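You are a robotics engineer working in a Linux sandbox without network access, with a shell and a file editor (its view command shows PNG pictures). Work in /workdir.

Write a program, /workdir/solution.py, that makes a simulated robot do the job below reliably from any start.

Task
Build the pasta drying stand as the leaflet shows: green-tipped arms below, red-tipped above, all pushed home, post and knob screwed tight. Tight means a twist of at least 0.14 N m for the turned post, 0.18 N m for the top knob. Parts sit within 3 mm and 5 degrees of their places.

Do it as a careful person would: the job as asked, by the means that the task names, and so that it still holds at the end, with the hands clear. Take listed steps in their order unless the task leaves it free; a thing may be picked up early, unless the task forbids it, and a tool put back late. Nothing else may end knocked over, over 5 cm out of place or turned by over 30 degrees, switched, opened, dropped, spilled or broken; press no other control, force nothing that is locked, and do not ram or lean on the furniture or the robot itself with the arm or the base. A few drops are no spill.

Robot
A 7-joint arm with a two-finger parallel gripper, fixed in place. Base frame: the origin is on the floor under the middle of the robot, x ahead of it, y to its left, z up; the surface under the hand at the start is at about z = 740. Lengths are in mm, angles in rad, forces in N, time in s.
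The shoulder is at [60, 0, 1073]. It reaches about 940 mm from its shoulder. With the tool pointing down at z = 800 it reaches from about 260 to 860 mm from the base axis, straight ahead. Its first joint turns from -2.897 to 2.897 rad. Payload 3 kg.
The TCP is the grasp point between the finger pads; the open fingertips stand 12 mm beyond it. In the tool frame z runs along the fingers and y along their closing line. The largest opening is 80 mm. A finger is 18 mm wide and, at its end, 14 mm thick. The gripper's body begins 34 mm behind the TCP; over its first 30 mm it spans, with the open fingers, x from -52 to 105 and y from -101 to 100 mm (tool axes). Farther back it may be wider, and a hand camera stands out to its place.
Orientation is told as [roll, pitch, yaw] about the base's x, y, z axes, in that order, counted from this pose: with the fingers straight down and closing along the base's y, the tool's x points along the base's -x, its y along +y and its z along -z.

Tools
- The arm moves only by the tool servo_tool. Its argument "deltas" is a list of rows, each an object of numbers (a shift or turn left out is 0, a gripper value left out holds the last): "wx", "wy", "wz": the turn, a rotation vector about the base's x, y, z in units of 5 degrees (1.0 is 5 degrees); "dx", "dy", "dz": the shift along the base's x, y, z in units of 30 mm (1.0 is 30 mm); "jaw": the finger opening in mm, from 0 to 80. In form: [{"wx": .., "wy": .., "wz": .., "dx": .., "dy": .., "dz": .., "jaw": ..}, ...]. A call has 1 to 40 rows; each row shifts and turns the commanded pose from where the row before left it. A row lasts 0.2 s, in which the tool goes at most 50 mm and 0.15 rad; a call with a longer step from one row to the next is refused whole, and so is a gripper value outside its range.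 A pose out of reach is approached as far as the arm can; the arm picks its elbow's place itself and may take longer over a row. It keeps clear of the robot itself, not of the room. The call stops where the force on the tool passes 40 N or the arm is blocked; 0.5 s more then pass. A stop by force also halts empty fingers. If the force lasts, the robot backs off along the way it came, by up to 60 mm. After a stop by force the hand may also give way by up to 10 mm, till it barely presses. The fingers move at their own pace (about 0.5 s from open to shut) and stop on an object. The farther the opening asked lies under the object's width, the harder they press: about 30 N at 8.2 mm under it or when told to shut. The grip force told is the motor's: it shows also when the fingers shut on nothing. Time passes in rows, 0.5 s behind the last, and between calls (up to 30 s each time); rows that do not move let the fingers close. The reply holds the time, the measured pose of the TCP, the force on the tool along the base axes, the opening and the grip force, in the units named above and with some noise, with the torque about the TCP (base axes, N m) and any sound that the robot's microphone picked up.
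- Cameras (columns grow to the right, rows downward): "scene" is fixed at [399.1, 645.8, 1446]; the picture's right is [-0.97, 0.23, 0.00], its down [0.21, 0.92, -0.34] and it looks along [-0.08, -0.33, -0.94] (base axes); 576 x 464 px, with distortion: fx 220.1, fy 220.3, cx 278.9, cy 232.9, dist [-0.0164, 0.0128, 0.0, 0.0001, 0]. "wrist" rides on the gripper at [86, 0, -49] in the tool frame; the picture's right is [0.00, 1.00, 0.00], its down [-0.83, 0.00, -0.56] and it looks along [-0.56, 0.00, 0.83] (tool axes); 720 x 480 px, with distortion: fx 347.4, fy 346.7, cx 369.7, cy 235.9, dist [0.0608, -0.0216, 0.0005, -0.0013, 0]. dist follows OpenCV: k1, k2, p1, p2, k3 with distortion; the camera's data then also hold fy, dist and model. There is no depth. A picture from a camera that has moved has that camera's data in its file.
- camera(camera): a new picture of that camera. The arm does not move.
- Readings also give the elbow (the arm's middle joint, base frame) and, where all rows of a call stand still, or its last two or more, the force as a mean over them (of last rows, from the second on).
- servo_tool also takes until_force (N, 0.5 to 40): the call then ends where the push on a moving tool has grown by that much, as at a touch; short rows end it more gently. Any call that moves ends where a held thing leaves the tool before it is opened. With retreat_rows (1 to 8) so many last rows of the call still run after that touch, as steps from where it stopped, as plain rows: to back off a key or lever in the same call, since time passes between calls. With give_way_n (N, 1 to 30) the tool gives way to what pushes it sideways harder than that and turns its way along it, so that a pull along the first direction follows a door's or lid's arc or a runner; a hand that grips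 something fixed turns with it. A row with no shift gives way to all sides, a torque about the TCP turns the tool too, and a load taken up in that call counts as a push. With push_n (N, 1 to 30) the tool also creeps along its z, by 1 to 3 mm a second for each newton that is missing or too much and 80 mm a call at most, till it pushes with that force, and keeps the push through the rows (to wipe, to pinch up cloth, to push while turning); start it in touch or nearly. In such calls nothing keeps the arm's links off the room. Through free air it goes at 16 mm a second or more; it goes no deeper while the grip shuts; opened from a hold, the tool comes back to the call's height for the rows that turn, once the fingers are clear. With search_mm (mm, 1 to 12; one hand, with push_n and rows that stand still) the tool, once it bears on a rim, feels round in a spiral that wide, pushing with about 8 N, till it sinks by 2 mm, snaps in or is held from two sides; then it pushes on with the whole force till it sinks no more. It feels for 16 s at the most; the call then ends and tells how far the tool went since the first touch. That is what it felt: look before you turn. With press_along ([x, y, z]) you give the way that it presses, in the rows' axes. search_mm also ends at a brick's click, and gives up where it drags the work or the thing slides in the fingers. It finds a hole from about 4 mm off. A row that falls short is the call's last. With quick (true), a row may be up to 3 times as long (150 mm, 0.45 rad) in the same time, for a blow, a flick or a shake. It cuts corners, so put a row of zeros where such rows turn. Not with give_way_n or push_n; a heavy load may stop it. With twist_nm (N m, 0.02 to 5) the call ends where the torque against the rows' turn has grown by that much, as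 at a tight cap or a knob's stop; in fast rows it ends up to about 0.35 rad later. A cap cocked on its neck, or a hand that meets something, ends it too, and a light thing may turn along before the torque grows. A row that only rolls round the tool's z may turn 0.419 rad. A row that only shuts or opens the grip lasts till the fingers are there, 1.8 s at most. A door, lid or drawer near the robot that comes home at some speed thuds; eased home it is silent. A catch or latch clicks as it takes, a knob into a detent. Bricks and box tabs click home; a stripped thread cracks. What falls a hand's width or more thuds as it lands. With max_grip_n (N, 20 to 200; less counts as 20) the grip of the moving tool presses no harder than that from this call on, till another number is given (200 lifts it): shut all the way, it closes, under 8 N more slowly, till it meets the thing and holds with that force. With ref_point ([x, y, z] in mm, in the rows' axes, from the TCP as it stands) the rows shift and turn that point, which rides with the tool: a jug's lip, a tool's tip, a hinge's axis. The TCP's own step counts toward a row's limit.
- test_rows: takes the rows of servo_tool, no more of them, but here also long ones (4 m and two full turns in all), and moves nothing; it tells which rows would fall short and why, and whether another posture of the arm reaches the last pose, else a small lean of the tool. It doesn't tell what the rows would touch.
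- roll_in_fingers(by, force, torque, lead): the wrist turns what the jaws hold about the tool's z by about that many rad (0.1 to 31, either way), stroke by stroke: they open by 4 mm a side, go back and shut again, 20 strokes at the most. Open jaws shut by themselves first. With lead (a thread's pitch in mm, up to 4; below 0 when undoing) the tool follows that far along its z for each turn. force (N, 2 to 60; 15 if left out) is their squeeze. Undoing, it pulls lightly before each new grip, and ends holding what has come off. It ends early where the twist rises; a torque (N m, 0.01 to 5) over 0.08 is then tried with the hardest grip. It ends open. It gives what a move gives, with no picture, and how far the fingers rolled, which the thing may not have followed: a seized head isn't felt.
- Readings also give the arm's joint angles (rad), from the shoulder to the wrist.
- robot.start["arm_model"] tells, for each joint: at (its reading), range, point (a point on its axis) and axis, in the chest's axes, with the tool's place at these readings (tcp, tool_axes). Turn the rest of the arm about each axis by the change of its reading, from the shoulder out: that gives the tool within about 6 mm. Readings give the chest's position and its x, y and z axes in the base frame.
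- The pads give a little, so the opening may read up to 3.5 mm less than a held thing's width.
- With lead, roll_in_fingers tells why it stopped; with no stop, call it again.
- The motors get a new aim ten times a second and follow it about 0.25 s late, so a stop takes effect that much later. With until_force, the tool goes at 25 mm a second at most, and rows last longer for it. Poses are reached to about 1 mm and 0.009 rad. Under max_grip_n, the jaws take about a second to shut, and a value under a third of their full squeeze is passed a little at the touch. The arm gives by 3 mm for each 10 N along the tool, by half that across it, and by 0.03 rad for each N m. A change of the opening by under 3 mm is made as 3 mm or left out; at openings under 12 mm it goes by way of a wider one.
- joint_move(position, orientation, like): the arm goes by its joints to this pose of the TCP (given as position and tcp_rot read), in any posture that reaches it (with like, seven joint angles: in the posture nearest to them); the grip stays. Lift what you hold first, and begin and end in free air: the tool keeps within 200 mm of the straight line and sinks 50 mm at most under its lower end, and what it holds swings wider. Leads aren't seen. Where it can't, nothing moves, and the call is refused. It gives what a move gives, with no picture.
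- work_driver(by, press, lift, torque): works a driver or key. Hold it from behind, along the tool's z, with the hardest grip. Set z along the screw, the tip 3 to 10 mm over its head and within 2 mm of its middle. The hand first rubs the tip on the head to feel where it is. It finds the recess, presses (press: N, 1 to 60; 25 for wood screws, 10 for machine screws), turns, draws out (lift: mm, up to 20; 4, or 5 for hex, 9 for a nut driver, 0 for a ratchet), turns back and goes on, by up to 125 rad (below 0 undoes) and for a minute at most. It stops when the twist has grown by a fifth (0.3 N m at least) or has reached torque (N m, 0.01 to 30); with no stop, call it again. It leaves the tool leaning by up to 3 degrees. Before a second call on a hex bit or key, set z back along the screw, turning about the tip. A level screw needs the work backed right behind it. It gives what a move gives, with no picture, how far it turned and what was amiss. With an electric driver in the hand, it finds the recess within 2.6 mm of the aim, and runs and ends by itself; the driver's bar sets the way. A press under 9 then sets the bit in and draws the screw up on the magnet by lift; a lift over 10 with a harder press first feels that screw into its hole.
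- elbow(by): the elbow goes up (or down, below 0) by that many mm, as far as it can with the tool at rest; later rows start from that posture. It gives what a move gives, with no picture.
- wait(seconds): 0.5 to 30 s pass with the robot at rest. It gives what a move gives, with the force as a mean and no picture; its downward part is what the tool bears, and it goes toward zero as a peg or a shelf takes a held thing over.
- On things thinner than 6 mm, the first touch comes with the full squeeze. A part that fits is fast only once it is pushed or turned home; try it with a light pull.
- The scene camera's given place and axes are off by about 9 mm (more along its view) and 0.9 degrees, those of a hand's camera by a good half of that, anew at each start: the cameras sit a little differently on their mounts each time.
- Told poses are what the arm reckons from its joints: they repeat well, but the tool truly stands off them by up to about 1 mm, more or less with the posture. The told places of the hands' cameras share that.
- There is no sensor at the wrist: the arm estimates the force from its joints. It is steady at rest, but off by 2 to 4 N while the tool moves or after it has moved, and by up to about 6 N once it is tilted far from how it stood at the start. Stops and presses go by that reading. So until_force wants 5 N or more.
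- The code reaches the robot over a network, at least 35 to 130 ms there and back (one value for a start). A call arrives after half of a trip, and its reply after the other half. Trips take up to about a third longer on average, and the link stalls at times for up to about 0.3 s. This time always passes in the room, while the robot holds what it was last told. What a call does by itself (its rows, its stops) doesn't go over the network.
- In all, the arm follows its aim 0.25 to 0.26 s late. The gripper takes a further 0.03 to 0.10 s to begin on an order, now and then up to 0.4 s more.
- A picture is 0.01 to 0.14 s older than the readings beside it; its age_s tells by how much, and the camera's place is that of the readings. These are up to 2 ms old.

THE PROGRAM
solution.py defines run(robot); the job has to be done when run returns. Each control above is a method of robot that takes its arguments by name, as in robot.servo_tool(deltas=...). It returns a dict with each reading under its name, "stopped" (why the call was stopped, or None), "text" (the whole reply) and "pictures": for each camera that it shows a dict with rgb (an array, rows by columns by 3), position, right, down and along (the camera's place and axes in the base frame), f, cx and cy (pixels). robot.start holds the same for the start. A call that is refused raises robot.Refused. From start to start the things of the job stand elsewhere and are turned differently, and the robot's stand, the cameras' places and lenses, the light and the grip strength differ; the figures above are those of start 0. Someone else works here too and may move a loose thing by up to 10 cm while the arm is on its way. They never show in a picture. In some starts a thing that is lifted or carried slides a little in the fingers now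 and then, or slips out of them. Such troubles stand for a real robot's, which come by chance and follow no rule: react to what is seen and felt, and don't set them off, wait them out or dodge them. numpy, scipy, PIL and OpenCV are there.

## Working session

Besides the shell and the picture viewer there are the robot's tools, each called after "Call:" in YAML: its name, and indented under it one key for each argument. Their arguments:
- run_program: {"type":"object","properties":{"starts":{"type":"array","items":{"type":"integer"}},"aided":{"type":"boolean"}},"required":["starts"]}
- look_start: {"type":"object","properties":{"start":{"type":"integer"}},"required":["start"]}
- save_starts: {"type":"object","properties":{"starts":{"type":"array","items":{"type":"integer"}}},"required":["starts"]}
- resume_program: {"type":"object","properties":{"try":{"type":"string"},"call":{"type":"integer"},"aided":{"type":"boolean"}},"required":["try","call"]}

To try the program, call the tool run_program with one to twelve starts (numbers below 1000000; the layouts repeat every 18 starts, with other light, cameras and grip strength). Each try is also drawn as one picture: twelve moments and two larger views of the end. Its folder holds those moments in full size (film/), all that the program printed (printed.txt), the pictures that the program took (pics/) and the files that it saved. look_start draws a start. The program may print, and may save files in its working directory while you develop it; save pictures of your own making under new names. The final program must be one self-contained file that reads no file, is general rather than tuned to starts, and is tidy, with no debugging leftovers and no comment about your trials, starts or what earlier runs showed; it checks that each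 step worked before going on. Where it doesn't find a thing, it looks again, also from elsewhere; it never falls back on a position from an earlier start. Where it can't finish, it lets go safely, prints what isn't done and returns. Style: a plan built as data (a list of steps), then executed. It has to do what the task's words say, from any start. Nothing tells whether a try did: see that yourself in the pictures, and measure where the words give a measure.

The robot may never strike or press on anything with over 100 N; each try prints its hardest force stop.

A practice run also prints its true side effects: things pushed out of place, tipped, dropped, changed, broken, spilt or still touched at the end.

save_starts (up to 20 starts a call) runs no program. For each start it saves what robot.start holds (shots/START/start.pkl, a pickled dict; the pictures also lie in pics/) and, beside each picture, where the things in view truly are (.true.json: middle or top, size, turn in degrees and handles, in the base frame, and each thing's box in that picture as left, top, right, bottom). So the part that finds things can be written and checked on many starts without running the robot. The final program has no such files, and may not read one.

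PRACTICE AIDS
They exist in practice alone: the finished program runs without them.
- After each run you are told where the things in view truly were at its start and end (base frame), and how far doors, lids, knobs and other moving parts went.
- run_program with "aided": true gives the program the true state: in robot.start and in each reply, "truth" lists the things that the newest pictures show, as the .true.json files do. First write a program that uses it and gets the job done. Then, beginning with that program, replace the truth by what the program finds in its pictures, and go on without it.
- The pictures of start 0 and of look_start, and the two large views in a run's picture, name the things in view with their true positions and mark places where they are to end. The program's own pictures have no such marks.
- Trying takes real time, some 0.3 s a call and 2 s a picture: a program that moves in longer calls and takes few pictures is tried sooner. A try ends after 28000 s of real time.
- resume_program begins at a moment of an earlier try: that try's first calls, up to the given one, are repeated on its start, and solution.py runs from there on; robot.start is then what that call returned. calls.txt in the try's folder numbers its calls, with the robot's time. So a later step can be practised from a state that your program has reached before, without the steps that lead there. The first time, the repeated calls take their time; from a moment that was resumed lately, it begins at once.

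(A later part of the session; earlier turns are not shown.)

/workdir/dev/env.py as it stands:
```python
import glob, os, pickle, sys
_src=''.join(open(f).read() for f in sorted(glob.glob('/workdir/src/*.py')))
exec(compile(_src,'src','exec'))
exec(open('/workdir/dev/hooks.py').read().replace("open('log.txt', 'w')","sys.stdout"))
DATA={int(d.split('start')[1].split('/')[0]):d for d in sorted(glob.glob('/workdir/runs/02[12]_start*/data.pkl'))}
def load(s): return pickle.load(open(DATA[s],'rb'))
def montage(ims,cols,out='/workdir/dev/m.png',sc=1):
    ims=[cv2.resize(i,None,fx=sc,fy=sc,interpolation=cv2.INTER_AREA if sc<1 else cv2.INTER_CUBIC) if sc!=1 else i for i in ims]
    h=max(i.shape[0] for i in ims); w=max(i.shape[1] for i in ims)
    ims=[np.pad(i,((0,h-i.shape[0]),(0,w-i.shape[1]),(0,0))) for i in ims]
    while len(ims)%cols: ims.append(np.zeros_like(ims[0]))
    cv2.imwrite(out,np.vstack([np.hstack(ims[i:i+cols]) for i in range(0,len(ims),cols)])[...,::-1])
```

```bash
cd /workdir && cat src/d_motion.py src/e_scene.py
```

```text
# ------------------------------------------------------------------- kinematics and clearance

HAND_DOWN = np.diag([-1.0, 1.0, -1.0])
FAR_REACH = 680.0       # how far out the hand goes while it is high up


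def balls(radius, xs, ys, zs):
    return grid(xs, ys, zs, [radius])


HAND_BALLS = np.vstack([balls(16, (-36, -12, 12, 30), np.linspace(-85, 85, 8), (-50, -85)),
                        balls(20, (58, 87), (-8, 8), (-54,)),
                        balls(25, (-60, 60), (0,), (-125,)),
                        balls(48, (0,), (0,), (-125, -165, -207, -245))])


def finger_balls(gap):
    return np.vstack([balls(7, (-3, 3), (-gap / 2 - 7, gap / 2 + 7), (5, -5)),
                      balls(11, (0,), (-gap / 2 - 13, gap / 2 + 13), (-22,))])


def part_balls(thing):
    rows = [(*apply(thing.place, Z * z), piece.high[1]) for piece in thing.part.pieces
            for z in np.linspace(piece.low[2], piece.high[2], 2 + int((piece.high[2] - piece.low[2]) / 15))]
    return np.array(rows)


class Kinematics:
    """The arm's own model, worked out for many postures at once."""

    def __init__(self, start):
        model = start["arm_model"]
        chest_x, _, chest_z = start["chest axes"]
        chest = frame(start["chest position"], chest_x, chest_z)
        self.rest = np.array(model["at"])
        self.low, self.high = np.transpose(model["range"])
        self.points = apply(chest, model["point"])
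        self.axes = unit(np.array(model["axis"]) @ chest[:3, :3].T)
        self.tool = chest @ frame(model["tcp"], model["tool_axes"][0], model["tool_axes"][2])
        self.shoulder = self.points[0]

    def outward(self, point):
        """The level line from the shoulder to a point."""
        return (point - self.shoulder) * (1, 1, 0)

    def forward(self, joints):
        """The tool's poses, and a point and the axis of each joint."""
        motion = np.tile(np.eye(4), (len(joints), 1, 1))
        points, axes = [], []
        for point, line, change in zip(self.points, self.axes, (joints - self.rest).T):
            points.append(motion[:, :3, :3] @ point + motion[:, :3, 3])
            axes.append(motion[:, :3, :3] @ line)
            step = np.tile(np.eye(4), (len(joints), 1, 1))
            step[:, :3, :3] = Rotation.from_rotvec(np.outer(change, line)).as_matrix()
            step[:, :3, 3] = point - step[:, :3, :3] @ point
            motion = motion @ step
        return motion @ self.tool, np.stack(points, axis=1), np.stack(axes, axis=1)

    def solve(self, goals, seeds, margin=0.2):
        """The postures near the seeds that reach the goals, and whether each does."""
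        goals, low, high = np.array(goals), self.low + margin, self.high - margin
        joints = np.clip(seeds, low, high)
        reached, busy = np.zeros(len(joints), bool), np.arange(len(joints))
        for _ in range(60):
            tools, points, axes = self.forward(joints[busy])
            turn = Rotation.from_matrix(goals[busy, :3, :3] @ tools[:, :3, :3].transpose(0, 2, 1)).as_rotvec()
            error = np.hstack([(goals[busy, :3, 3] - tools[:, :3, 3]) / 300, turn])
            reached[busy] = norm(error, axis=1) < 1e-3
            jacobian = np.concatenate([np.cross(axes, tools[:, None, :3, 3] - points) / 300, axes], axis=2)
            ease = np.tile([1, 1, 0.5, 1, 1, 1, 1], (len(busy), 1))
            for _ in range(2):
                eased = jacobian * ease[..., None]
                square = eased.transpose(0, 2, 1) @ eased + 1e-3 * np.eye(6)
                step = ease * (eased @ np.linalg.solve(square, error[..., None]))[..., 0]
                ease = ease * ~np.where(step < 0, joints[busy] <= low, joints[busy] >= high)
            step *= 0.4 / np.maximum(np.abs(step).max(axis=1, keepdims=True), 0.4)
            joints[busy] = np.clip(joints[busy] + step, low, high)
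            busy = busy[~reached[busy]]
            if not len(busy):
                break
        return joints, reached

    def seeds(self, goal):
        """Postures to solve from: with the elbow up and to either side, or with the wrist bent."""
        out = bearing(self.outward(origin(goal)))
        if axis(goal)[2] > -0.5:
            side = np.sign(np.cross(heading(out), axis(goal))[2])
            return [[out - 0.4 * side, 0.5, 0, 2, -side * twist, 1.5, roll]
                    for twist in (-1.3, 1.3) for roll in (-2.4, -0.8, 0.8)]
        roll = wrap(out - bearing(-axis(goal, 0)) + 0.8) - 0.8
        return [[out - swivel, 0.5, swivel, 2, 0, 1, roll] for swivel in (0, -1.2, 1.2)]

    def awkwardness(self, joints):
        """Grows as the elbow leaves the top of its circle and as joints near their ends."""
        _, points, _ = self.forward(joints)
        side = unit(np.cross(points[:, 4] - self.shoulder, Z))
        swing = np.abs(((points[:, 3] - self.shoulder) * side).sum(axis=1))
        slack = np.minimum(joints - self.low, self.high - joints)
        stretch = np.maximum(1.0 - joints[:, 3], 0)
        return swing / 60 + 8 * np.maximum(0.5 - slack, 0).sum(axis=1) + 25 * stretch ** 2 + np.abs(joints[:, 2]) / 2

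    def clearance(self, joints, tool_balls, obstacles):
        """For each posture, the least distance from the arm to the obstacles and to the table."""
        tools, points, axes = self.forward(joints)
        elbow, wrist = points[:, 3], points[:, 4]
        links = [(wrist + axes[:, 5] * 85, 47), (wrist + axes[:, 5] * 85 - axes[:, 4] * 70, 45),
                 ((wrist + tools[:, :3, 3] - tools[:, :3, 2] * 207) / 2, 52), (wrist, 57)]
        links += [(wrist + (elbow - wrist) * share, 65) for share in (0.25, 0.5, 0.75, 1.0)]
        on_tool = tool_balls[:, :3] @ tools[:, :3, :3].transpose(0, 2, 1) + tools[:, None, :3, 3]
        centres = np.concatenate([on_tool, np.stack([centre for centre, _ in links], axis=1)], axis=1)
        radii = np.r_[tool_balls[:, 3], [radius for _, radius in links]]
        over_table = (centres[..., 2] - TABLE_Z - radii).min(axis=1)
        apart = np.full(len(joints), 100.0)
        for thing in obstacles:
            apart = np.minimum(apart, (thing.distance(centres) - radii).min(axis=1))
        return apart, over_table


# ------------------------------------------------------------------------------------ the hand

class Hand:
    """The robot's controls in terms of poses; keeps track of the aim and of what is held."""

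    def __init__(self, robot):
        self.robot = robot
        self.kinematics = Kinematics(robot.start)
        self.held = None        # a Thing, placed in the tool's frame
        self.note(robot.start)
        self.aim = self.place

    def note(self, reply):
        self.reply = reply
        self.place = pose(reply["position"])
        self.place[:3, :3] = Rotation.from_euler("xyz", reply["tcp_rot"]).as_matrix() @ HAND_DOWN
        self.joints = np.array(reply["joint angles"])
        self.force = np.array(reply["wrist_force"])
        self.gap = reply["finger_gap"]
        if reply["stopped"]:
            self.aim = self.place

    def check_hold(self):
        if self.held and self.gap < self.held.part.width * 0.6 - 2:
            name, self.held = self.held.part.name, None
            raise Setback(f"the {name} slipped out of the fingers")

    def follow(self, aims, step=40.0, swing=0.14, jaw=None, **options):
        """Moves the tool through the poses.  Tells whether it got there without a stop."""
        rows = []
        for aim in aims:
            shift, turn = difference(self.aim, aim)
            count = int(np.ceil(max(norm(shift) / step, norm(turn) / swing, 1)))
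            values = np.r_[shift / 30, turn / (5 * DEG)] / count
            row = dict(zip(("dx", "dy", "dz", "wx", "wy", "wz"), values.tolist()))
            rows += [row if jaw is None else dict(row, jaw=float(jaw))] * count
            self.aim = aim
        for first in range(0, len(rows), 40):
            self.note(self.robot.servo_tool(deltas=rows[first:first + 40], **options))
            self.check_hold()
            if self.reply["stopped"]:
                return False
        return True

    def go(self, aim, **options):
        """A straight move on which nothing should be met."""
        if not self.follow([aim], **options):
            raise Setback(f"a move was stopped: {self.reply['stopped']}")

    def shift(self, by, **options):
        self.go(pose(by) @ self.aim, **options)

    def feel(self, by, force=8, step=4):
        """A slow move that ends at a touch.  Tells whether there was one."""
        return not self.follow([pose(by) @ self.aim], step=step, until_force=force)

    def settle(self, goal, point=(0, 0, 0)):
        """Goes to a pose and trims the aim till a point of the tool reads right."""
        self.go(goal, step=20)
        for _ in range(5):
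            error = apply(goal, point) - apply(self.place, point)
            if norm(error) < 0.45:
                break
            self.shift(error * 0.7)

    def set_jaw(self, opening):
        self.follow([self.aim], jaw=opening)

    def release(self, opening):
        self.held = None
        self.set_jaw(opening)

    def swing_to(self, joints):
        """A move by the joints, which also fixes the elbow's place."""
        goal = self.kinematics.forward(joints[None])[0][0]
        with warnings.catch_warnings():
            warnings.simplefilter("ignore")     # Euler angles are not unique for a level hand
            angles = Rotation.from_matrix(goal[:3, :3] @ HAND_DOWN).as_euler("xyz")
        self.aim = goal
        self.note(self.robot.joint_move(position=origin(goal).tolist(), orientation=angles.tolist(),
                                        like=joints.tolist()))
        self.check_hold()
        if self.reply["stopped"]:
            raise Setback(f"a move was stopped: {self.reply['stopped']}")

    def roll(self, **options):
        """Screws down what is between the fingers.  Tells how far they rolled and why they stopped."""
        self.note(self.robot.roll_in_fingers(**options))
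        self.aim = self.place
        rolled = re.search(r"fingers rolled: (-?[\d.]+)", self.reply["text"])
        return float(rolled[1]) if rolled else 0.0, self.reply["stopped"]

    def body(self, gap=None, held=None):
        """The hand as balls in the tool's frame."""
        return np.vstack([HAND_BALLS, finger_balls(self.gap if gap is None else gap)]
                         + ([part_balls(held)] if held else []))

    def choose(self, options, obstacles, body, room=20.0):
        """The best of the options, each a cost and a run of tool poses that ends at the work.

        Gives its index and the posture for its first pose."""
        kinematics = self.kinematics
        trials = [(index, seed) for index, (_, run) in enumerate(options) for seed in kinematics.seeds(run[-1])]
        indices, joints = np.array([index for index, _ in trials]), np.array([seed for _, seed in trials])
        strain, apart = np.zeros(len(trials)), np.full(len(trials), np.inf)
        for stage in reversed(range(len(options[0][1]))):
            joints, reached = kinematics.solve([options[index][1][stage] for index in indices], joints)
            indices, joints, strain, apart = (values[reached] for values in (indices, joints, strain, apart))
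            if not len(indices):
                raise Setback("the place is out of reach")
            distance, over_table = kinematics.clearance(joints, body, obstacles)
            apart = np.minimum(apart, np.where(over_table < 1, -1, distance))
            strain = np.maximum(strain, kinematics.awkwardness(joints))
        crowding = 20 * np.maximum(1 - apart / room, 0) ** 2 + np.where(apart < 1, 1000, 0)
        way = np.abs(joints - self.joints).sum(axis=1) / 5
        best = np.argmin(np.array([options[index][0] for index in indices]) + strain + crowding + way)
        if apart[best] < 1:
            raise Setback("there is no room for the hand")
        return indices[best], joints[best]

    def raised(self, joints, height):
        """The poses and postures on the way up to a height, drawing in where the reach calls for it."""
        kinematics = self.kinematics
        start = kinematics.forward(joints[None])[0][0]
        rise, out = max(height - origin(start)[2], 0), kinematics.outward(origin(start))
        inward = unit(out) * min(max(norm(out) - FAR_REACH, 0), rise)
        run = [start] + between(start, pose(Z * rise - inward) @ start, 1 + int(rise / 25))
        postures, reached = kinematics.solve(run, np.tile(joints, (len(run), 1)), margin=0.03)
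        return run[-1], postures, reached.all()

    def travel(self, joints, obstacles):
        """Goes to a posture: up as far as needed, across by the joints, and down."""
        kinematics, body = self.kinematics, self.body(held=self.held)
        routes = []
        for height in TABLE_Z + np.array([0, 130, 190, 250, 310, 370, 430]):
            (top, up, can_rise), (_, down, can_sink) = self.raised(self.joints, height), self.raised(joints, height)
            if can_rise and can_sink:
                across = np.linspace(up[-1], down[-1], 3 + int(np.abs(down[-1] - up[-1]).max() / 0.05))
                upright = np.minimum(*kinematics.clearance(np.vstack([up, down]), body, obstacles))
                ends = min(upright[0], upright[len(up)], 10)
                room = min(np.minimum(*kinematics.clearance(across, body, obstacles)).min(), 30)
                routes.append((min(room, upright.min() - ends + 30) - height / 1000, top, across))
                if room == 30 and upright.min() >= ends:
                    break
        if not routes or max(route[0] for route in routes) < 5:
            raise Setback("there is no free way for the arm")
        _, top, across = max(routes, key=lambda route: route[0])
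        if norm(origin(top) - origin(self.place)) > 5:
            self.go(top)
        for posture in self.legs(across):
            self.swing_to(posture)
        goal = kinematics.forward(joints[None])[0][0]
        if norm(origin(goal) - origin(self.aim)) > 2:
            self.go(goal)

    def legs(self, postures):
        """Splits a move by the joints till the tool keeps near a straight line on each leg."""
        path = self.kinematics.forward(postures)[0][:, :3, 3]
        stray = norm(path - np.linspace(path[0], path[-1], len(path)), axis=1).max()
        sag = min(path[0, 2], path[-1, 2]) - path[:, 2].min()
        if len(path) < 3 or (stray < 120 and sag < 25):
            return [postures[-1]]
        half = len(path) // 2
        return self.legs(postures[:half + 1]) + self.legs(postures[half:])


# -------------------------------------------------------------------------- what is on the table

STOCK = {POST: 1, GREEN: 4, RED: 4, HUB: 1, KNOB: 1}
GOOD_FIT = 0.4          # the least share of an outline that has to lie on edges


class Scene:
    """Knows where the things are, and looks for them with the hand's camera."""

    def __init__(self, hand, eyes):
        self.hand, self.eyes = hand, eyes
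        self.table = None
        self.stand = np.eye(4)
        self.built = [Thing(FOOT, SEAT[FOOT])]      # placed in the stand's frame
        self.loose, self.leaflet, self.racks = [], [], {}
        self.sweeps = 0
        self.hold_look = None

    @property
    def standing(self):
        return [thing.moved(self.stand) for thing in self.built]

    def fitted(self, part):
        return [thing for thing in self.built if thing.part is part]

    def obstacles(self, *left_out):
        things = self.standing + self.loose + self.leaflet + list(self.racks.values())
        return [thing for thing in things if thing not in left_out and thing.part not in left_out]

    def visit(self, options, gap=80, *left_out):
        """Takes the hand to the first pose of the best option.  Gives that option's index."""
        hand = self.hand
        index, joints = hand.choose(options, self.obstacles(*left_out), hand.body(hand.gap if hand.held else gap))
        hand.travel(joints, self.obstacles())
        return index

    def look_at(self, point, yaw, height, side=0.0):
        """A picture of a point from so high over it; yaw 0 looks away from the robot."""
        inward, options = bearing(-self.hand.kinematics.outward(point)), []
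        for change in (0, -20, 20, -40, 40):
            back = heading(inward + (yaw + change) * DEG)
            place = point + Z * height + back * (0.6 * height - 56) + np.cross(Z, back) * side
            options.append((abs(change) / 10, [frame(place, back, -Z)]))
        self.visit(options)
        return self.eyes.look()

    def sweep(self):
        """Pictures from high up, as far to either side as the table goes; from other places each time."""
        kinematics = self.hand.kinematics
        first = bearing(kinematics.outward(origin(self.stand if self.leaflet else self.hand.place)))
        turn, reach = ((0, 500), (-0.2, 450), (0.15, 540))[self.sweeps % 3]
        self.sweeps += 1

        def look(step):
            out = heading(first + turn + step * 0.55)
            place = kinematics.shoulder * (1, 1, 0) + out * reach + Z * (TABLE_Z + 440)
            self.visit([(0, [frame(place, -out, -Z - out * 0.25)])])
            return self.eyes.look()

        views = [look(0)]
        for steps, side in (((1, 2, 3), -1), ((-1, -2, -3), 0)):
            view = views[0]
            for step in steps:
                if np.array_split(view.maps["table"], 3, axis=1)[side].mean() < 0.25:
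                    break
                view = look(step)
                views.append(view)
        return views

    def chart(self, views, hiders=()):
        return Chart(views, TABLE_Z + 20, self.hand.kinematics.shoulder, 1100, hiders)

    def find(self, views, chart, part, count=1, known=()):
        """The likeliest things of a kind in the views, apart from the known ones."""
        pattern, turns, lies = LOOKS[part]
        results = []
        for place, turn, score in chart.matches(pattern, turns, self.table, count + 3, max(part.width, 20)):
            guesses = [Thing(part, pose([*place, TABLE_Z], Z * turn) @ lie) for lie in lies]
            thing, quality = self.eyes.best_fit(views, guesses, 25 if part in (LEAFLET, FOOT) else 10, known)
            results.append((score * quality, thing))
        found = []
        for merit, thing in sorted(results, key=lambda result: -result[0]):
            if merit > 0.15 and all(other.distance(thing.middle) > 3 for other in [*known, *found]):
                found.append(thing)
        return found[:count]

    def survey(self):
        """Finds the stand and all the parts that are not in it."""
        views = self.sweep()
        chart = self.chart(views)
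        if not self.leaflet:
            self.table = chart.table()
            self.leaflet = self.find(views, chart, LEAFLET)
        feet = self.find(views, self.chart(views, self.leaflet), FOOT)
        if not feet or not self.leaflet:
            raise Setback("the foot or the leaflet is not to be seen")
        self.stand = pose(origin(feet[0].place) - origin(self.stand)) @ self.stand
        if len(self.built) == 1 and not self.hand.held:
            views += self.calibrate(views)
            self.leaflet = [self.eyes.best_fit(views, self.leaflet, 20)[0]]
        else:
            self.inspect(reach=20)
        chart, self.loose = self.chart(views, self.leaflet + self.standing), []
        for part, stock in STOCK.items():
            count = stock - len(self.fitted(part)) - bool(self.hand.held and self.hand.held.part is part)
            found = self.find(views, chart, part, count, self.obstacles(RACK)) if count else []
            self.loose += found
            if len(found) < count:
                raise Setback(f"a {part.name} is not to be seen")
            if count > 1 and part not in self.racks:
                middle = np.mean([thing.middle for thing in found], axis=0) * (1, 1, 0) + Z * TABLE_Z
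                self.racks[part] = Thing(RACK, frame(middle, axis(found[0].place), Z))

    def calibrate(self, far_views):
        """Works out how the camera sits on its mount from the foot's rim, seen from all round."""
        centre = apply(self.stand, Z * FOOT_TOP)
        views = [self.look_at(centre, *where) for where in
                 ((-100, 130), (-90, 270, 110), (0, 270, -110), (10, 130), (130, 270), (140, 130))]
        for reach in (25, 6):
            fit = self.eyes.fit(far_views + views, self.standing, self.stand, (20, 20, 0, 0, 0, 0), reach,
                                mount_spread=(6, 6, 6, 0.8, 0.8, 0.8))
            self.stand = fit.motion @ self.stand
        if fit.quality < 0.7:
            self.eyes.mount = np.eye(4)
            raise Setback("the camera could not be calibrated on the foot")
        return views

    def fit_stand(self, views, reach):
        """Corrects the stand's place, and its turn where the hub is in view."""
        core = [thing for thing in self.standing if thing.part in SEAT]
        arms = [thing for thing in self.standing if thing.part not in SEAT]
        spin = 8 if self.fitted(HUB) else 0
        turns = (0, -15 * DEG, 15 * DEG) if spin and reach > 10 else (0,)
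        fits = []
        for start in (about(origin(self.stand), Z * turn) for turn in turns):
            fit = self.eyes.fit(views, [thing.moved(start) for thing in core], self.stand, (reach, reach, 0, 0, 0, spin), reach, arms)
            fits.append((fit.quality, fit.motion @ start, fit))
        _, motion, fit = max(fits, key=lambda result: result[0])
        if fit.support.get("white", 0) < GOOD_FIT:
            raise Setback("the foot is not where it was")
        self.stand = motion @ self.stand
        return fit

    def inspect(self, reach=15):
        """Measures the stand from three sides, looking past what is held."""
        side = 110 if self.hand.held else 0
        views = [self.look_at(apply(self.stand, Z * FOOT_TOP), yaw, 310, side) for yaw in (-80, 0, 80)]
        self.fit_stand(views, reach)
        if self.fitted(HUB) and not self.fitted(GREEN):
            if sum(view.hole_evidence(self.fitted(HUB)[0].moved(self.stand)) for view in views) < 0:
                self.stand = self.stand @ pose(turn=Z * np.pi / 4)
        return views

    def confirm_top(self):
        """Makes sure that the last part put on the stand is there.  Gives how far it is over its seat."""
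        views = self.inspect()
        *others, top = self.standing
        fit = self.eyes.fit(views, [top], top.place, (1, 1, 4, 1, 1, 0), 6, others)
        if fit.quality < GOOD_FIT:
            self.built.pop()
            raise Setback(f"the {top.part.name} is not on the stand")
        return origin(inv(self.stand @ SEAT[top.part]) @ fit.motion @ top.place)[2]

    def foot_shift(self, view, limit=6):
        """How far the foot is from where it is thought to be."""
        foot, *others = self.standing
        fit = self.eyes.fit([view], [foot], self.stand, (10, 10, 0, 0, 0, 0), 12, others)
        shift = origin(fit.motion @ self.stand) - origin(self.stand)
        if fit.quality < GOOD_FIT or norm(shift) > limit:
            raise Setback("the foot is not where it was")
        return shift

    def seen_hold(self, view):
        """Where the camera sees the held part, in the tool's frame."""
        held = self.hand.held.moved(view.tool)
        fit = self.eyes.fit([view], [held], view.tool, (6, 0.7, 3, 0, 4, 0.5), 10)
        if fit.quality < 0.6:
            raise Setback(f"the {held.part.name} does not sit in the fingers as it should")
        return inv(view.tool) @ fit.motion @ held.place

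    def note_hold(self):
        """Notes how the part just gripped looks in the fingers, so that a slide will show."""
        self.hold_look = self.hand.held.place
        self.hold_look = self.seen_hold(self.eyes.look())
        if self.hand.held.offset(self.hold_look) > 3:
            self.hand.held.place = self.hold_look

    def check_hold(self, view):
        """Follows a slide of the held part."""
        held, seen = self.hand.held, self.seen_hold(view)
        place = seen @ inv(self.hold_look) @ held.place
        if held.offset(place) > 1.3:
            held.place, self.hold_look = place, seen

    def locate(self, thing):
        """Measures a loose thing from close by.  Gives how far it is from where it was thought to be."""
        view = self.eyes.look()
        turns = (0, -15, 15) if thing.part is HUB else (0,)
        guesses = [thing.moved(about(thing.middle, Z * turn * DEG)) for turn in turns]
        seen, quality = self.eyes.best_fit([view], guesses, 10, self.obstacles(thing, RACK, LEAFLET))
        if quality < GOOD_FIT:
            raise Setback(f"the {thing.part.name} is not where it was")
        motion = seen.place @ inv(thing.place)
        thing.place = seen.place
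        if thing.part is HUB and view.hole_evidence(thing) < 0:
            thing.place = thing.place @ pose(turn=Z * np.pi / 4)
        return motion
```

```bash
cd /workdir && cat src/f_job.py
```

```text
# ------------------------------------------------------------------------------------- the job

GRIP_AT = {POST: 100, HUB: 38, KNOB: 20, GREEN: 86, RED: 82}        # along the part, from its origin
OPENING = {POST: 55, HUB: 80, KNOB: 55, GREEN: 26, RED: 26}
# How far over its seat a part first rests, and how far over that it stands where it misses the hole.
RESTS = {POST: (5, 9), HUB: (0, 68), KNOB: (8, 4)}
PITCH = 1.25
HOLE_DEPTH = HUB_FLAT - HOLE_BOTTOM
TAPS = np.vstack([ring(0, 1), ring(1.5, 6), ring(2.9, 12), ring(4.3, 16)])
TWIST = 18 * DEG
TIGHT_TWIST = 0.22      # N m


def grips(thing):
    """The ways to take a thing from above, each with a cost."""
    point, line = apply(thing.place, Z * GRIP_AT[thing.part]), axis(thing.place)
    if line[2] > 0.7:
        return [(0, frame(point, thing.place[:3, :3] @ heading(turn * np.pi / 4), -Z)) for turn in range(8)]
    point[2] = max(point[2], TABLE_Z + 15)
    return [(abs(roll) / 3 + pitch, frame(point, line, -Z) @ pose(turn=X * roll * DEG) @ pose(turn=Y * pitch * DEG))
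            for roll in (0, -7, 7, -14, 14) for pitch in (0, 6)]


class Job:
    """The steps of the job.  Each can be begun again after a setback."""

    def __init__(self, robot):
        self.hand = Hand(robot)
        self.eyes = Eyes(robot, self.hand)
        self.scene = Scene(self.hand, self.eyes)
        self.source = None      # where the held part was taken from

    @contextmanager
    def leaving_by(self, way, opening):
        """However the work inside ends, the hand backs off by this shift, open unless it carries a part."""
        try:
            yield
        finally:
            if not self.hand.held:
                self.hand.set_jaw(opening)
            self.hand.follow([pose(way) @ self.hand.aim], step=20)

    def close_on(self, width):
        self.hand.set_jaw(0)
        if not -4 < self.hand.gap - width < 2:
            raise Setback(f"the fingers closed to {self.hand.gap:.0f} mm on a thing {width:.0f} mm wide")

    def reach_in(self, goal, opening):
        """Brings the open fingers round a thing, feeling their way."""
        hand = self.hand
        hand.go(goal @ pose(-Z * 55), jaw=opening, step=20)
        if hand.feel(axis(goal) * 55, force=12):
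            raise Setback("the fingers met something")
        hand.settle(goal)

    def fetch(self, part):
        """Picks up the part of this kind that lies nearest to the stand."""
        hand, scene = self.hand, self.scene
        if hand.held:
            return
        thing = min((t for t in scene.loose if t.part is part), key=lambda t: norm(t.middle - origin(scene.stand)))
        left_out = (thing, RACK) if part in HOLES else (thing,)
        for _ in range(3):
            options = [(cost, [grip @ pose(-Z * 85), pose(Z * 15) @ grip, grip]) for cost, grip in grips(thing)]
            grip = options[scene.visit(options, OPENING[part], *left_out)][1][-1]
            goal = scene.locate(thing) @ grip
            shift, turn = difference(grip, goal)
            if norm(shift) < 5 and norm(turn) < 5 * DEG:
                break
        with self.leaving_by(Z * 15, OPENING[part]):
            self.reach_in(goal, OPENING[part])
            self.close_on(part.width)
            held = inv(hand.place) @ thing.place
            hand.held = Thing(part, frame(origin(held) * (1, 0, 1), -Z if abs(held[2, 2]) < 0.7 else axis(held, 0), axis(held) * (1, 0, 1)))
            self.source = hand.place @ hand.held.place
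            scene.loose.remove(thing)
            scene.note_hold()
        hand.go(pose(Z * 15) @ goal @ pose(-Z * 50))

    def put_back(self):
        """Lays the held part down where it came from."""
        hand, part = self.hand, self.hand.held.part
        goal = self.source @ inv(hand.held.place)
        self.scene.visit([(0, [pose(Z * 15) @ goal @ pose(-Z * 50), pose(Z * 15) @ goal])], 0, RACK)
        hand.go(pose(Z * 15) @ goal)
        with self.leaving_by(-axis(goal) * 60, OPENING[part]):
            hand.shift(-Z * 15, step=4)
            self.scene.loose.append(Thing(part, self.source))
            hand.held = None

    def set_on(self, part):
        """Sets the post on the foot's stud, or the hub or the knob on the post's pin."""
        hand, scene = self.hand, self.scene
        self.fetch(part)
        rest, rim = RESTS[part]
        if part is HUB:     # turned so that the hand can get at each of its holes
            first = bearing(hand.kinematics.outward(origin(scene.stand))) + 30 * DEG
            turns = first + np.arange(8) * np.pi / 4
        else:
            turns = np.arange(0, 360, 10) * DEG
        places = [pose(Z * (origin(SEAT[part])[2] + rest), Z * turn) for turn in turns]
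        tools = [pose(origin(scene.stand)) @ place @ inv(hand.held.place) for place in places]
        options = [(0, [pose(Z * (rim + 35)) @ tool, tool @ pose(-Z * 70), tool]) for tool in tools]
        place = places[scene.visit(options, 0, POST, HUB)]
        view = self.eyes.look()
        scene.check_hold(view)
        if axis(hand.place)[2] < -0.7:
            scene.stand = pose(scene.foot_shift(view) / 2) @ scene.stand
        goal = pose(origin(scene.stand)) @ place
        with self.leaving_by(Z * (rim + 25), OPENING[part]):
            self.lower(goal, rim)
            hand.release(OPENING[part])
            hand.shift(-axis(hand.place) * 70, step=20)
        if part is HUB:
            scene.stand = pose(origin(scene.stand)) @ pose(turn=Z * bearing(axis(place, 0)))
        scene.built.append(Thing(part, pose(Z * rest) @ SEAT[part]))

    def lower(self, goal, rim):
        """Lowers the held part to its place, tapping round till its hole lets it sink."""
        hand = self.hand
        end = origin(hand.held.place)

        def height():
            return apply(hand.place, end)[2] - origin(goal)[2]

        hand.settle(pose(Z * (rim + 3)) @ goal @ inv(hand.held.place), end)
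        over = hand.aim
        for x, y in TAPS:
            way = [pose(Z * (origin(over) - origin(hand.aim))[2]) @ hand.aim, pose((x, y, 0)) @ over, pose((x, y, -6.5)) @ over]
            if not hand.follow(way, step=3):
                break
            if height() < rim - 2.2:
                hand.shift(-Z * max(height() - 2, 0), step=4) if rim < 20 else hand.feel(-Z * (height() - 2))
                if hand.feel(-Z * 10, force=6, step=1.5) and -2.5 < height() < max(rim - 15, 2.5):
                    return
                break
        hand.follow([pose(Z * (origin(over) - origin(hand.aim))[2]) @ hand.aim], step=6)
        raise Setback(f"the {hand.held.part.name} did not find its place")

    def mount(self, part):
        if not self.scene.fitted(part):
            self.set_on(part)
        if self.scene.confirm_top() > RESTS[part][0] + 3:
            raise Setback(f"the {part.name} does not sit down")

    def screw_down(self, part, height, width):
        """Spins the post or the knob down its thread, gripping from above at this height over the table."""
        hand, scene = self.hand, self.scene
        if not scene.fitted(part):
            self.mount(part)
        thing = scene.fitted(part)[0]
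        rest = origin(thing.place)[2] - origin(SEAT[part])[2]
        point = apply(scene.stand, Z * (height + rest))
        goal = frame(point, -hand.kinematics.outward(point), -Z)
        scene.visit([(0, [goal @ pose(-Z * 85), goal])], width + 22, part, HUB)
        scene.foot_shift(self.eyes.look(), limit=3)
        with self.leaving_by(Z * 70, width + 22):
            self.reach_in(goal, width + 22)
            self.close_on(width)
            needed, total = rest / PITCH * 2 * np.pi, 0
            while total < needed + 25:
                rolled, stopped = hand.roll(by=10, force=25, torque=0.12, lead=PITCH)
                total += max(rolled, 1)
                if stopped and total > needed - 6:
                    break
            else:
                raise Setback(f"the {part.name} does not come to the end of its thread")
        thing.place = SEAT[part]
        if scene.confirm_top() > 2.5:
            raise Setback(f"the {part.name} is not down on its seat")

    def tighten(self, part):
        """Gives the post a last turn by its wood, or the knob by its waist, pressing the foot on the table."""
        hand, scene = self.hand, self.scene
        point = apply(scene.stand @ SEAT[part], Z * GRIP_AT[part])
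        ways = [frame(point, Z, heading(a)) if part is POST else frame(point, heading(a), -Z) for a in np.arange(0, 360, 10) * DEG]
        stroke = about(point, -Z * 35 * DEG)
        start = ways[scene.visit([(0, [way @ pose(-Z * 85), stroke @ way, way]) for way in ways], OPENING[part], part, HUB)]
        scene.foot_shift(self.eyes.look(), limit=10)
        with self.leaving_by(-axis(start) * 80, OPENING[part]):
            self.reach_in(start, OPENING[part])
            hard_strokes = 0
            for _ in range(8):
                self.close_on(part.width)
                hand.shift(-Z * 3)
                hard_strokes += not hand.follow([stroke @ hand.aim], swing=0.07, twist_nm=TIGHT_TWIST)
                hand.set_jaw(OPENING[part])
                hand.go(start)
                if hard_strokes == 3:
                    break
            else:
                raise Setback(f"the {part.name} does not get tight")
        scene.inspect()

    def make_room(self):
        """Moves the stand by its knob, if the hand could not get at the racks or round the stand otherwise."""
        hand, scene = self.hand, self.scene
        here = origin(scene.stand)
        shifts = grid(np.arange(-250, 251, 10), np.arange(-250, 251, 10), [0])
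        spots = here + shifts
        reach = norm(hand.kinematics.outward(spots), axis=1)
        lack = [450 - reach, reach - 600, 170 - scene.leaflet[0].distance(spots),
                [100 - cv2.pointPolygonTest(scene.table, tuple(spot[:2]), True) for spot in spots]]
        lack += [(290 if arm.part is RED else 190) - norm((spots - arm.middle)[:, :2], axis=1) for arm in scene.loose]
        for thing in scene.obstacles(*SEAT):
            room = [thing.distance(here + shifts * share + Z * 20) for share in np.linspace(0, 1, 6)]
            lack.append(3 * (min(room[0][0], 95) - np.min(room, axis=0)))
        shift = shifts[np.argmin(norm(shifts, axis=1) + 5 * np.maximum(lack, 0).sum(axis=0))]
        if norm(shift) < 15:
            return
        point = apply(scene.stand @ SEAT[KNOB], Z * GRIP_AT[KNOB])
        ways = [frame(point, heading(a), -Z) for a in np.arange(0, 360, 15) * DEG]
        start = ways[scene.visit([(0, [way @ pose(-Z * 85), pose(shift) @ way, way]) for way in ways], OPENING[KNOB], KNOB, HUB)]
        scene.foot_shift(self.eyes.look())
        with self.leaving_by(Z * 70, OPENING[KNOB]):
            self.reach_in(start, OPENING[KNOB])
            self.close_on(KNOB.width)
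            hand.shift(Z * 8, step=3)
            hand.shift(shift, step=6)
            hand.shift(-Z * 8, step=3)
        scene.stand = pose(shift) @ scene.stand
        scene.inspect()

    def free_holes(self, part):
        taken = [axis(arm.place) for arm in self.scene.fitted(part)]
        return [hole for hole in HOLES[part] if all(axis(hole) @ line < 0.9 for line in taken)]

    def next_hole(self, part):
        """The free hole that points farthest from the arms still to be fetched."""
        scene = self.scene
        others = [arm.middle for arm in scene.loose if arm.part is part] or [origin(scene.stand)]
        return max(self.free_holes(part), key=lambda hole: norm(apply(scene.stand @ hole, Z * 150) - np.mean(others, axis=0)))

    def arm_tool(self, hole, gap, roll):
        """The tool's pose where the held arm's end is so far from the hole's bottom."""
        return self.scene.stand @ hole @ pose(Z * gap, Z * roll) @ inv(self.hand.held.place)

    def feed(self, hole, distance):
        """Feeds the held arm along its hole, twisting it to and fro so that a light push is enough."""
        hand = self.hand
        line, point = axis(self.scene.stand @ hole), origin(hand.aim @ hand.held.place)
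        count = 1 + int(np.ceil(abs(distance) / 2.3))
        twists = [TWIST * (-1) ** k for k in range(count - 1)] + [0]
        travel = np.r_[np.arange(0.5, count - 1), count - 1] * distance / (count - 1)
        aims = [pose(-line * way) @ about(point, line * twist) @ hand.aim for way, twist in zip(travel, twists)]
        if not hand.follow(aims, swing=0.1):
            raise Setback(f"the arm was stopped in its hole: {hand.reply['stopped']}")

    def arm_gap(self, hole):
        """How far the held arm's end is from the bottom of its hole, as seen now."""
        stand = pose(self.scene.foot_shift(self.eyes.look(), limit=15)) @ self.scene.stand
        return origin(inv(stand @ hole) @ self.hand.place @ self.hand.held.place)[2]

    def insert(self, part):
        """Fetches an arm and works it into a free hole."""
        hand, scene = self.hand, self.scene
        self.fetch(part)
        hole = self.next_hole(part)
        rolls = np.array([0, -8, 8]) * DEG
        options = [(abs(roll) * 20, [pose(Z * 25) @ self.arm_tool(hole, HOLE_DEPTH + 15, roll)]
                    + [self.arm_tool(hole, gap, roll + twist) for gap in (HOLE_DEPTH, 0) for twist in (-TWIST, TWIST)]) for roll in rolls]
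        roll = rolls[scene.visit(options)]
        hand.go(self.arm_tool(hole, HOLE_DEPTH + 10, roll))
        view = self.eyes.look()
        scene.check_hold(view)
        scene.stand = pose(scene.foot_shift(view)) @ scene.stand
        line = axis(scene.stand @ hole)
        hand.settle(self.arm_tool(hole, HOLE_DEPTH + 3, roll), origin(hand.held.place))
        hand.shift(-line * 7, step=2.5)
        self.feed(hole, 7)
        gap = self.arm_gap(hole)
        if gap > HOLE_DEPTH - 5:
            self.feed(hole, -12)
            hand.shift(line * 15)
            raise Setback("the arm missed its hole")
        scene.built.append(Thing(part, hole))
        self.finish_feed(hole, gap)

    def finish_feed(self, hole, gap):
        hand = self.hand
        opening = OPENING[hand.held.part]
        with self.leaving_by(-axis(hand.place) * 60, opening):
            try:
                self.feed(hole, gap + 2)
            finally:
                hand.held = None

    def gauge(self, arm):
        """Looks down on an arm in the stand.  Gives its place and how far it is short of home."""
        hand, scene = self.hand, self.scene
        line = axis(scene.stand @ arm.place)
        point = apply(scene.stand, Z * 330)
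        turns = np.array([0, -10, 10, -25, 25]) * DEG
        backs = [heading(bearing(line) + turn) for turn in turns]
        scene.visit([(abs(turn) * 20, [frame(point + back * 110, back, -Z)]) for turn, back in zip(turns, backs)])
        hand.set_jaw(80)
        view = self.eyes.look()
        scene.fit_stand([view], 10)
        thing = arm.moved(scene.stand)
        others = [other.moved(scene.stand) for other in scene.built if other is not arm]
        fit = self.eyes.fit([view], [thing], thing.place, (0, 0, 10, 2, 2, 0), 20, others)
        if fit.quality < GOOD_FIT:
            scene.built.remove(arm)
            raise Setback(f"a {arm.part.name} is missing from its hole")
        thing = thing.moved(fit.motion)
        return thing, origin(inv(scene.stand @ arm.place) @ thing.place)[2]

    def drive_home(self, arm):
        """Measures an arm in the stand, and pushes it on till it is home."""
        hand, scene = self.hand, self.scene
        for _ in range(3):
            thing, gap = self.gauge(arm)
            if gap < 1.6:
                return
            grip = frame(apply(thing.place, Z * GRIP_AT[arm.part]), axis(thing.place), -Z)
            scene.visit([(0, [grip @ pose(-Z * 70), grip])], OPENING[arm.part], arm.part)
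            with self.leaving_by(Z * 20, OPENING[arm.part]):
                self.reach_in(grip, OPENING[arm.part])
                self.close_on(arm.part.width)
                hand.held = thing.moved(inv(hand.place))
                self.finish_feed(arm.place, gap + 1)
        raise Setback(f"a {arm.part.name} stays {gap:.0f} mm short of home")

    def add_arms(self, part, count):
        """Brings the number of these arms in the stand up to count."""
        while len(self.scene.fitted(part)) < count:
            self.insert(part)
        self.drive_home(self.scene.fitted(part)[-1])

    def check_arms(self):
        for part in HOLES:
            if self.free_holes(part):
                self.add_arms(part, len(HOLES[part]))
        for arm in self.scene.built[len(SEAT):]:
            self.drive_home(arm)

    def survey(self):
        if not self.hand.held:
            self.hand.set_jaw(80)
        self.scene.survey()

    def withdraw(self):
        """Puts back what is still held, and lifts the hand clear."""
        hand = self.hand
        if hand.held:
            self.put_back()
        hand.follow([hand.raised(hand.joints, TABLE_Z + 400)[0]])


# ------------------------------------------------------------------------------------ the plan

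@dataclass
class Step:
    name: str
    action: object
    arguments: tuple = ()


PLAN = [
    Step("find the parts", Job.survey),
    Step("stand the post on the foot's stud", Job.mount, (POST,)),
    Step("screw the post down by its pin", Job.screw_down, (POST, FOOT_TOP + POST_LENGTH - 26, 10)),
    Step("tighten the post", Job.tighten, (POST,)),
    Step("slide the hub onto the pin", Job.mount, (HUB,)),
    Step("set the knob on the pin", Job.mount, (KNOB,)),
    Step("screw the knob down", Job.screw_down, (KNOB, HUB_BASE + HUB_HEIGHT + GRIP_AT[KNOB], KNOB.width)),
    Step("tighten the knob", Job.tighten, (KNOB,)),
    Step("make room round the stand", Job.make_room),
    *[Step(f"push {part.name} {count} home", Job.add_arms, (part, count)) for part in (GREEN, RED) for count in (1, 2, 3, 4)],
    Step("check that all the arms are still home", Job.check_arms),
]
ATTEMPTS = 5


def carry_out(job, step, troubles):
    """Tries a step, with a new look over the table after each setback.  Tells whether it worked."""
    for attempt in range(ATTEMPTS):
        try:
            if attempt and step.action is not Job.survey:
                job.survey()
            if attempt > 1 and job.hand.held:
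                job.put_back()
            step.action(job, *step.arguments)
            return True
        except troubles as trouble:
            print(f"Setback in '{step.name}': {trouble}")
    return False


def run(robot):
    job, troubles = Job(robot), (Setback, robot.Refused)
    undone = list(itertools.dropwhile(lambda step: carry_out(job, step, troubles), PLAN))
    try:
        job.withdraw()
    except troubles as trouble:
        print(f"The hand could not withdraw: {trouble}")
    print("Not done: " + "; ".join(step.name for step in undone) if undone else "The stand is built.")
```

```bash
cd /workdir && cat dev/hooks.py dev/trace.py dev/lg.sh dev/vw.py dev/build.sh; ls runs | tail; ls runs/027_start2
```

```text
# ---- dev hooks
import pickle as _pk, time as _tm
np.set_printoptions(precision=2, suppress=True, linewidth=200)
_LOG = open('log.txt', 'w')
def log(*a): __import__('builtins').print(*a, file=_LOG, flush=True)
def truth_things(truth):
    out = []
    for t in truth:
        n = t['name']; c = np.array(t['centre'], float); y = t['yaw'] * DEG
        if 'foot' in n: out.append(Thing(FOOT, pose([c[0], c[1], TABLE_Z])))
        elif 'hub' in n: out.append(Thing(HUB, pose(c - Z * 28, Z * y)))
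        elif 'knob' in n: out.append(Thing(KNOB, pose(c - Z * 17)))
        elif 'post' in n: out.append(Thing(POST, frame(c - heading(y) * 106.5, Z, heading(y)) if t['tilt'] > 45 else pose(c - Z * 106.5)))
        elif 'tipped' in n:
            p = GREEN if 'green' in n else RED; u = heading(y + np.pi / 2); out.append(Thing(p, frame(c - u * p.length / 2, Z, u)))
        elif 'leaflet' in n:
            u = heading(y + np.pi / 2); out.append(Thing(LEAFLET, frame(np.array([c[0], c[1], TABLE_Z]) - u * 96, u, Z * np.cos(LEAFLET_LEAN) + u * np.sin(LEAFLET_LEAN))))
    return out


# ---- dev tracing
import traceback as _tb
_S = dict(truth={}, job=None, n=0, depth=0, views=[])
def _f(v, d=1): return np.round(np.asarray(v, float), d).tolist()
def _t(): return _S['job'].hand.reply['t'] if _S['job'] else 0
class _Robot:
    def __init__(s, r): s._r = r; s.start = r.start; s.Refused = r.Refused
    def __getattr__(s, name):
        fn = getattr(s._r, name)
        def call(**kw):
            _S['n'] += 1
            try: r = fn(**kw)
            except s.Refused as e: log('   REFUSED', name, e); raise
            if name == 'camera':
                _S['truth'] = r.get('truth', []); _S['pic'] = r['pictures'][kw['camera']]
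            else:
                odd = [l for l in r['text'].split('\n') if any(w in l for w in ('sound', 'heard', 'thud', 'click', 'crack'))]
                if name == 'roll_in_fingers' or r['stopped'] or odd or 'twist_nm' in kw:
                    log('     #%d' % _S['n'], name, {k: v for k, v in kw.items() if k not in ('deltas', 'like', 'orientation', 'position')}, 'p', r['position'], 'F', r['wrist_force'], 'T', r['ft_torque'], 'gap', r['finger_gap'],
                        re.findall(r'rolled: \S+', r['text']), (r['stopped'] or '')[:40], odd)
            return r
        return call
def _near(thing):
    key = {FOOT: 'foot', POST: 'post', HUB: 'hub', KNOB: 'knob', GREEN: 'green', RED: 'red', LEAFLET: 'leaflet'}[thing.part]
    c = [t for t in _S['truth'] if key in t['name']]
    if not c: return None
    return min(c, key=lambda t: norm(np.array(t['centre']) - thing.middle))
def _err(thing):
    t = _near(thing)
    if t is None: return 'unseen'
    e = thing.middle - t['centre']
    if thing.part is FOOT: e[2] += 7
    s = 'err %s' % _f(e)
    if thing.part is HUB: s += ' yaw %.1f' % wrap(bearing(axis(thing.place, 0)) / DEG - t['yaw'], 90)
    elif abs(axis(thing.place)[2]) < .7: s += ' yaw %.1f' % wrap(bearing(axis(thing.place)) / DEG - t['yaw'] - (90 if thing.part in HOLES else 0), 180 if thing.part in HOLES else 360)
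    return s + ' tilt %.1f/%s' % (np.degrees(np.arccos(np.clip(axis(thing.place)[2], -1, 1))), t['tilt'])
def _wrap(cls, name, after):
    fn = getattr(cls, name)
    def w(self, *a, **k):
        try: r = fn(self, *a, **k)
        except Setback:
            if 'fit' in _S and name != 'survey': log('   x', name, '#%d' % _S['n'], _q())
            raise
        try: after(self, r, *a)
        except Exception: log(_tb.format_exc())
        return r
    setattr(cls, name, w)
def _after_look(self, v):
    _S['views'].append(dict(pic=_S['pic'], tool=v.tool, gap=self.hand.gap, n=_S['n'], truth=_S['truth'], mount=self.mount,
        held=self.hand.held and (self.hand.held.part.name, self.hand.held.place), stand=_S['job'].scene.stand, built=[(t.part.name, t.place) for t in _S['job'].scene.built]))
    if _S['truth']: _S.setdefault('all', {}).update({(t['name'], tuple(t['centre'])): t for t in _S['truth']})
def _after_fit(self, fit, *a): _S['fit'] = fit
def _q(): return {k: round(float(v), 2) for k, v in _S['fit'].support.items()}
def _after_survey(self, r):
    keep = _S['truth']; _S['truth'] = list(_S.pop('all', {}).values())
    log('   survey:', '; '.join(t.part.name[:4] + ' ' + _err(t).split(' tilt')[0][4:] for t in self.standing[:1] + self.loose), 'leaflet', _f(origin(self.leaflet[0].place), 0), _f(bearing(axis(self.leaflet[0].place, 0)) / DEG, 0), 'true', (_near(self.leaflet[0]) or {}).get('centre'))
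    _S['truth'] = keep
_wrap(Eyes, 'look', _after_look); _wrap(Eyes, 'fit', _after_fit); _wrap(Scene, 'survey', _after_survey)
_wrap(Scene, 'sweep', lambda s, v: log('   sweep', [(round(bearing(s.hand.kinematics.outward(origin(w.tool))) / DEG), round(float(w.maps['table'].mean()), 2)) for w in v]))
_wrap(Scene, 'calibrate', lambda s, v, *a: log('   calib', _q(), _f(origin(s.eyes.mount)), _f(difference(np.eye(4), s.eyes.mount)[1] / DEG), 'white', _f(np.median(sample(v[0].rgb, v[0].project(apply(s.stand, np.c_[ring(50, 40), np.full(40, 22)]))[None])[0], axis=0), 0)))
_wrap(Scene, 'fit_stand', lambda s, f, v, *a: log('   stand', len(v), {k: round(float(x), 2) for k, x in f.support.items()}, _f(origin(s.stand)[:2]), _err(s.standing[min(len(s.built) - 1, 2)])))
_wrap(Scene, 'locate', lambda s, m, t: log('   locate #%d' % _S['n'], t.part.name[:5], _q(), 'moved', _f(t.middle - apply(inv(m), t.middle)), _err(t)))
_wrap(Job, 'gauge', lambda s, r, a: log('   gauge #%d' % _S['n'], _q(), 'gap %.1f' % r[1], _err(r[0]), 'true gap', _true_gap(r[0])))
_wrap(Job, 'arm_gap', lambda s, r, a: log('   arm_gap %.1f' % r))
_wrap(Scene, 'confirm_top', lambda s, v, *a: log('   top', s.built[-1].part.name, _q(), 'over seat %.1f' % v, _err(s.standing[-1])))
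_wrap(Scene, 'inspect', lambda s, v, *a: log('   inspect', [round(float(w.hole_evidence(s.standing[2])), 1) for w in v] if len(s.built) > 2 else '', [(t['name'][-4:], t['yaw']) for t in _S['truth'] if t['name'][-4:] in ('foot', 'post', ' hub', 'knob')]))
_wrap(Scene, 'foot_shift', lambda s, d, v, *a: log('   foot #%d' % _S['n'], _q(), 'shift', _f(d[:2]), _err(s.standing[0].moved(pose(d))), 'F', _f(s.hand.force)))
_wrap(Scene, 'seen_hold', lambda s, d, v: log('   hold #%d' % _S['n'], _q(), 'end', _f(origin(s.hand.held.place)), 'seen', _f(origin(d)), 'pitch %.1f' % (difference(s.hand.held.place, d)[1][1] / DEG), _err(Thing(s.hand.held.part, v.tool @ d)), 'gap', s.hand.gap))
def _true_gap(thing):
    t, h = _near(thing), [t for t in _S['truth'] if 'hub' in t['name']]
    return round(norm((np.array(t['centre']) - h[0]['centre'])[:2]) - thing.part.length / 2 - 8, 1) if t and h else None
import glob as _glob
_PARTS = {p.name: p for p in (FOOT, POST, HUB, KNOB, GREEN, RED, LEAFLET, RACK)}
def _state(job):
    s = job.scene; L = lambda ts: [(t.part.name, t.place) for t in ts]
    return dict(mount=job.eyes.mount, seat=job.eyes.seat, balance=job.eyes.balance, aim=job.hand.aim, stand=s.stand, table=s.table, sweeps=s.sweeps, built=L(s.built), loose=L(s.loose), leaflet=L(s.leaflet), racks=[(k.name, t.place) for k, t in s.racks.items()])
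def _restore(job, d):
    s = job.scene; L = lambda ts: [Thing(_PARTS[n], p) for n, p in ts]
    job.eyes.mount, job.eyes.seat, job.eyes.balance, job.hand.aim, s.stand, s.table, s.sweeps = (d[k] for k in ('mount', 'seat', 'balance', 'aim', 'stand', 'table', 'sweeps'))
    s.built, s.loose, s.leaflet, s.racks = L(d['built']), L(d['loose']), L(d['leaflet']), {_PARTS[n]: Thing(RACK, p) for n, p in d['racks']}
_carry = carry_out
def carry_out(job, step, troubles):
    _S['job'] = job; t0 = _tm.process_time(); log('==', step.name, '#%d' % _S['n'], 't', _t())
    _S.setdefault('states', {})[step.name] = (_S['n'], _state(job)); _pk.dump(_S['states'], open('states.pkl', 'wb'))
    if globals().get('RESUME') and not _S.get('resumed'):
        _restore(job, _pk.load(open(_glob.glob('/workdir/runs/%s*/states.pkl' % RESUME[0])[0], 'rb'))[RESUME[1]][1]); _S['resumed'] = True
    if globals().get('STOP_AT') == step.name: return False
    return _carry(job, step, troubles)
def print(*a):
    log('!!', '#%d' % _S['n'], *a); __import__('builtins').print(*a)
_run = run
def run(robot):
    if globals().get('RESUME'):
        model = _pk.load(open(_glob.glob('/workdir/runs/%s*/model.pkl' % RESUME[0])[0], 'rb'))
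        robot.start = dict(robot.wait(seconds=0.5), arm_model=model, pictures=robot.camera(camera='wrist')['pictures'])
        _S['n'] = _pk.load(open(_glob.glob('/workdir/runs/%s*/states.pkl' % RESUME[0])[0], 'rb'))[RESUME[1]][0] + 2
        del PLAN[:[s.name for s in PLAN].index(RESUME[1])]
    _pk.dump(robot.start['arm_model'], open('model.pkl', 'wb'))
    try: _run(_Robot(robot))
    except Exception: log(_tb.format_exc()); raise
    finally:
        log('end', _t(), 'cpu %.0f' % _tm.process_time())
        for v in _S['views']: v['pic'] = dict(v['pic'], rgb=cv2.imencode('.png', v['pic']['rgb'])[1])
        _pk.dump(_S['views'], open('views.pkl', 'wb'))
#!/bin/bash
# lg.sh run [from-regex] [lines]: compact log
awk -v pat="${2:-.}" '$0~pat{p=1} p' /workdir/runs/$1*/log.txt | sed -E "s/'//g; s/servo_tool //; s/, /,/g; s/ \[\]//g; s/stopped in row/row/; s/: the (force on the tool|torque grew).*//; s/\{by[^}]*\}//; s/\.0([],) ])/\1/g; s/-tipped arm//; s/: /:/g; s/^ +/ /" | cut -c1-${W:-170} | head -${3:-60}
exec(open('/workdir/dev/env.py').read())
PARTS={p.name:p for p in (FOOT,POST,HUB,KNOB,GREEN,RED)}
def views(run):
    out={}
    for d in pickle.load(open(glob.glob(f'/workdir/runs/{run}*/views.pkl')[0],'rb')):
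        eyes=Eyes.__new__(Eyes); eyes.balance=np.ones(3,np.float32); eyes.mount=d['mount']; pic=dict(d['pic'],rgb=cv2.imdecode(d['pic']['rgb'],1))
        held=d['held'] and Thing(PARTS[d['held'][0]],d['held'][1])
        v=View(pic,eyes,d['tool'],[Thing(fingers(d['gap']),d['tool'])]+([held.moved(d['tool'])] if held else []))
        v.d=d; v.held=held; v.standing=[Thing(PARTS[n],d['stand']@p) for n,p in d['built']]; out[d['n']]=v
    return out
def draw(view,things,im=None,col=(255,255,0),sc=1):
    im=cv2.resize(view.rgb.astype(np.uint8),None,fx=sc,fy=sc,interpolation=cv2.INTER_CUBIC) if im is None else im
    bodies=[(t,p) for t in things+[h for h in view.hand_things if h.part not in [t.part for t in things]] for p in t.part.pieces]
    for t in things:
        for p in t.part.pieces:
            P,n=view.outline(t,p,bodies)
            if len(P):
                for u in view.project(P): cv2.circle(im,tuple(int(round((x+.5)*sc-.5)) for x in u),0,col)
    return im
#!/bin/bash
# build.sh [extra dev files]: solution.py = src + extras
cd /workdir; cat src/*.py "$@" > solution.py; python3 -m py_compile solution.py
021_start8
022_start3
023_start3
024_start3
025_start3
026_start3
027_start2
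027_start3
027_start7
027_start8
calls.txt
film
film.png
log.txt
model.pkl
pics
printed.txt
solution.py
states.pkl
views.pkl
```

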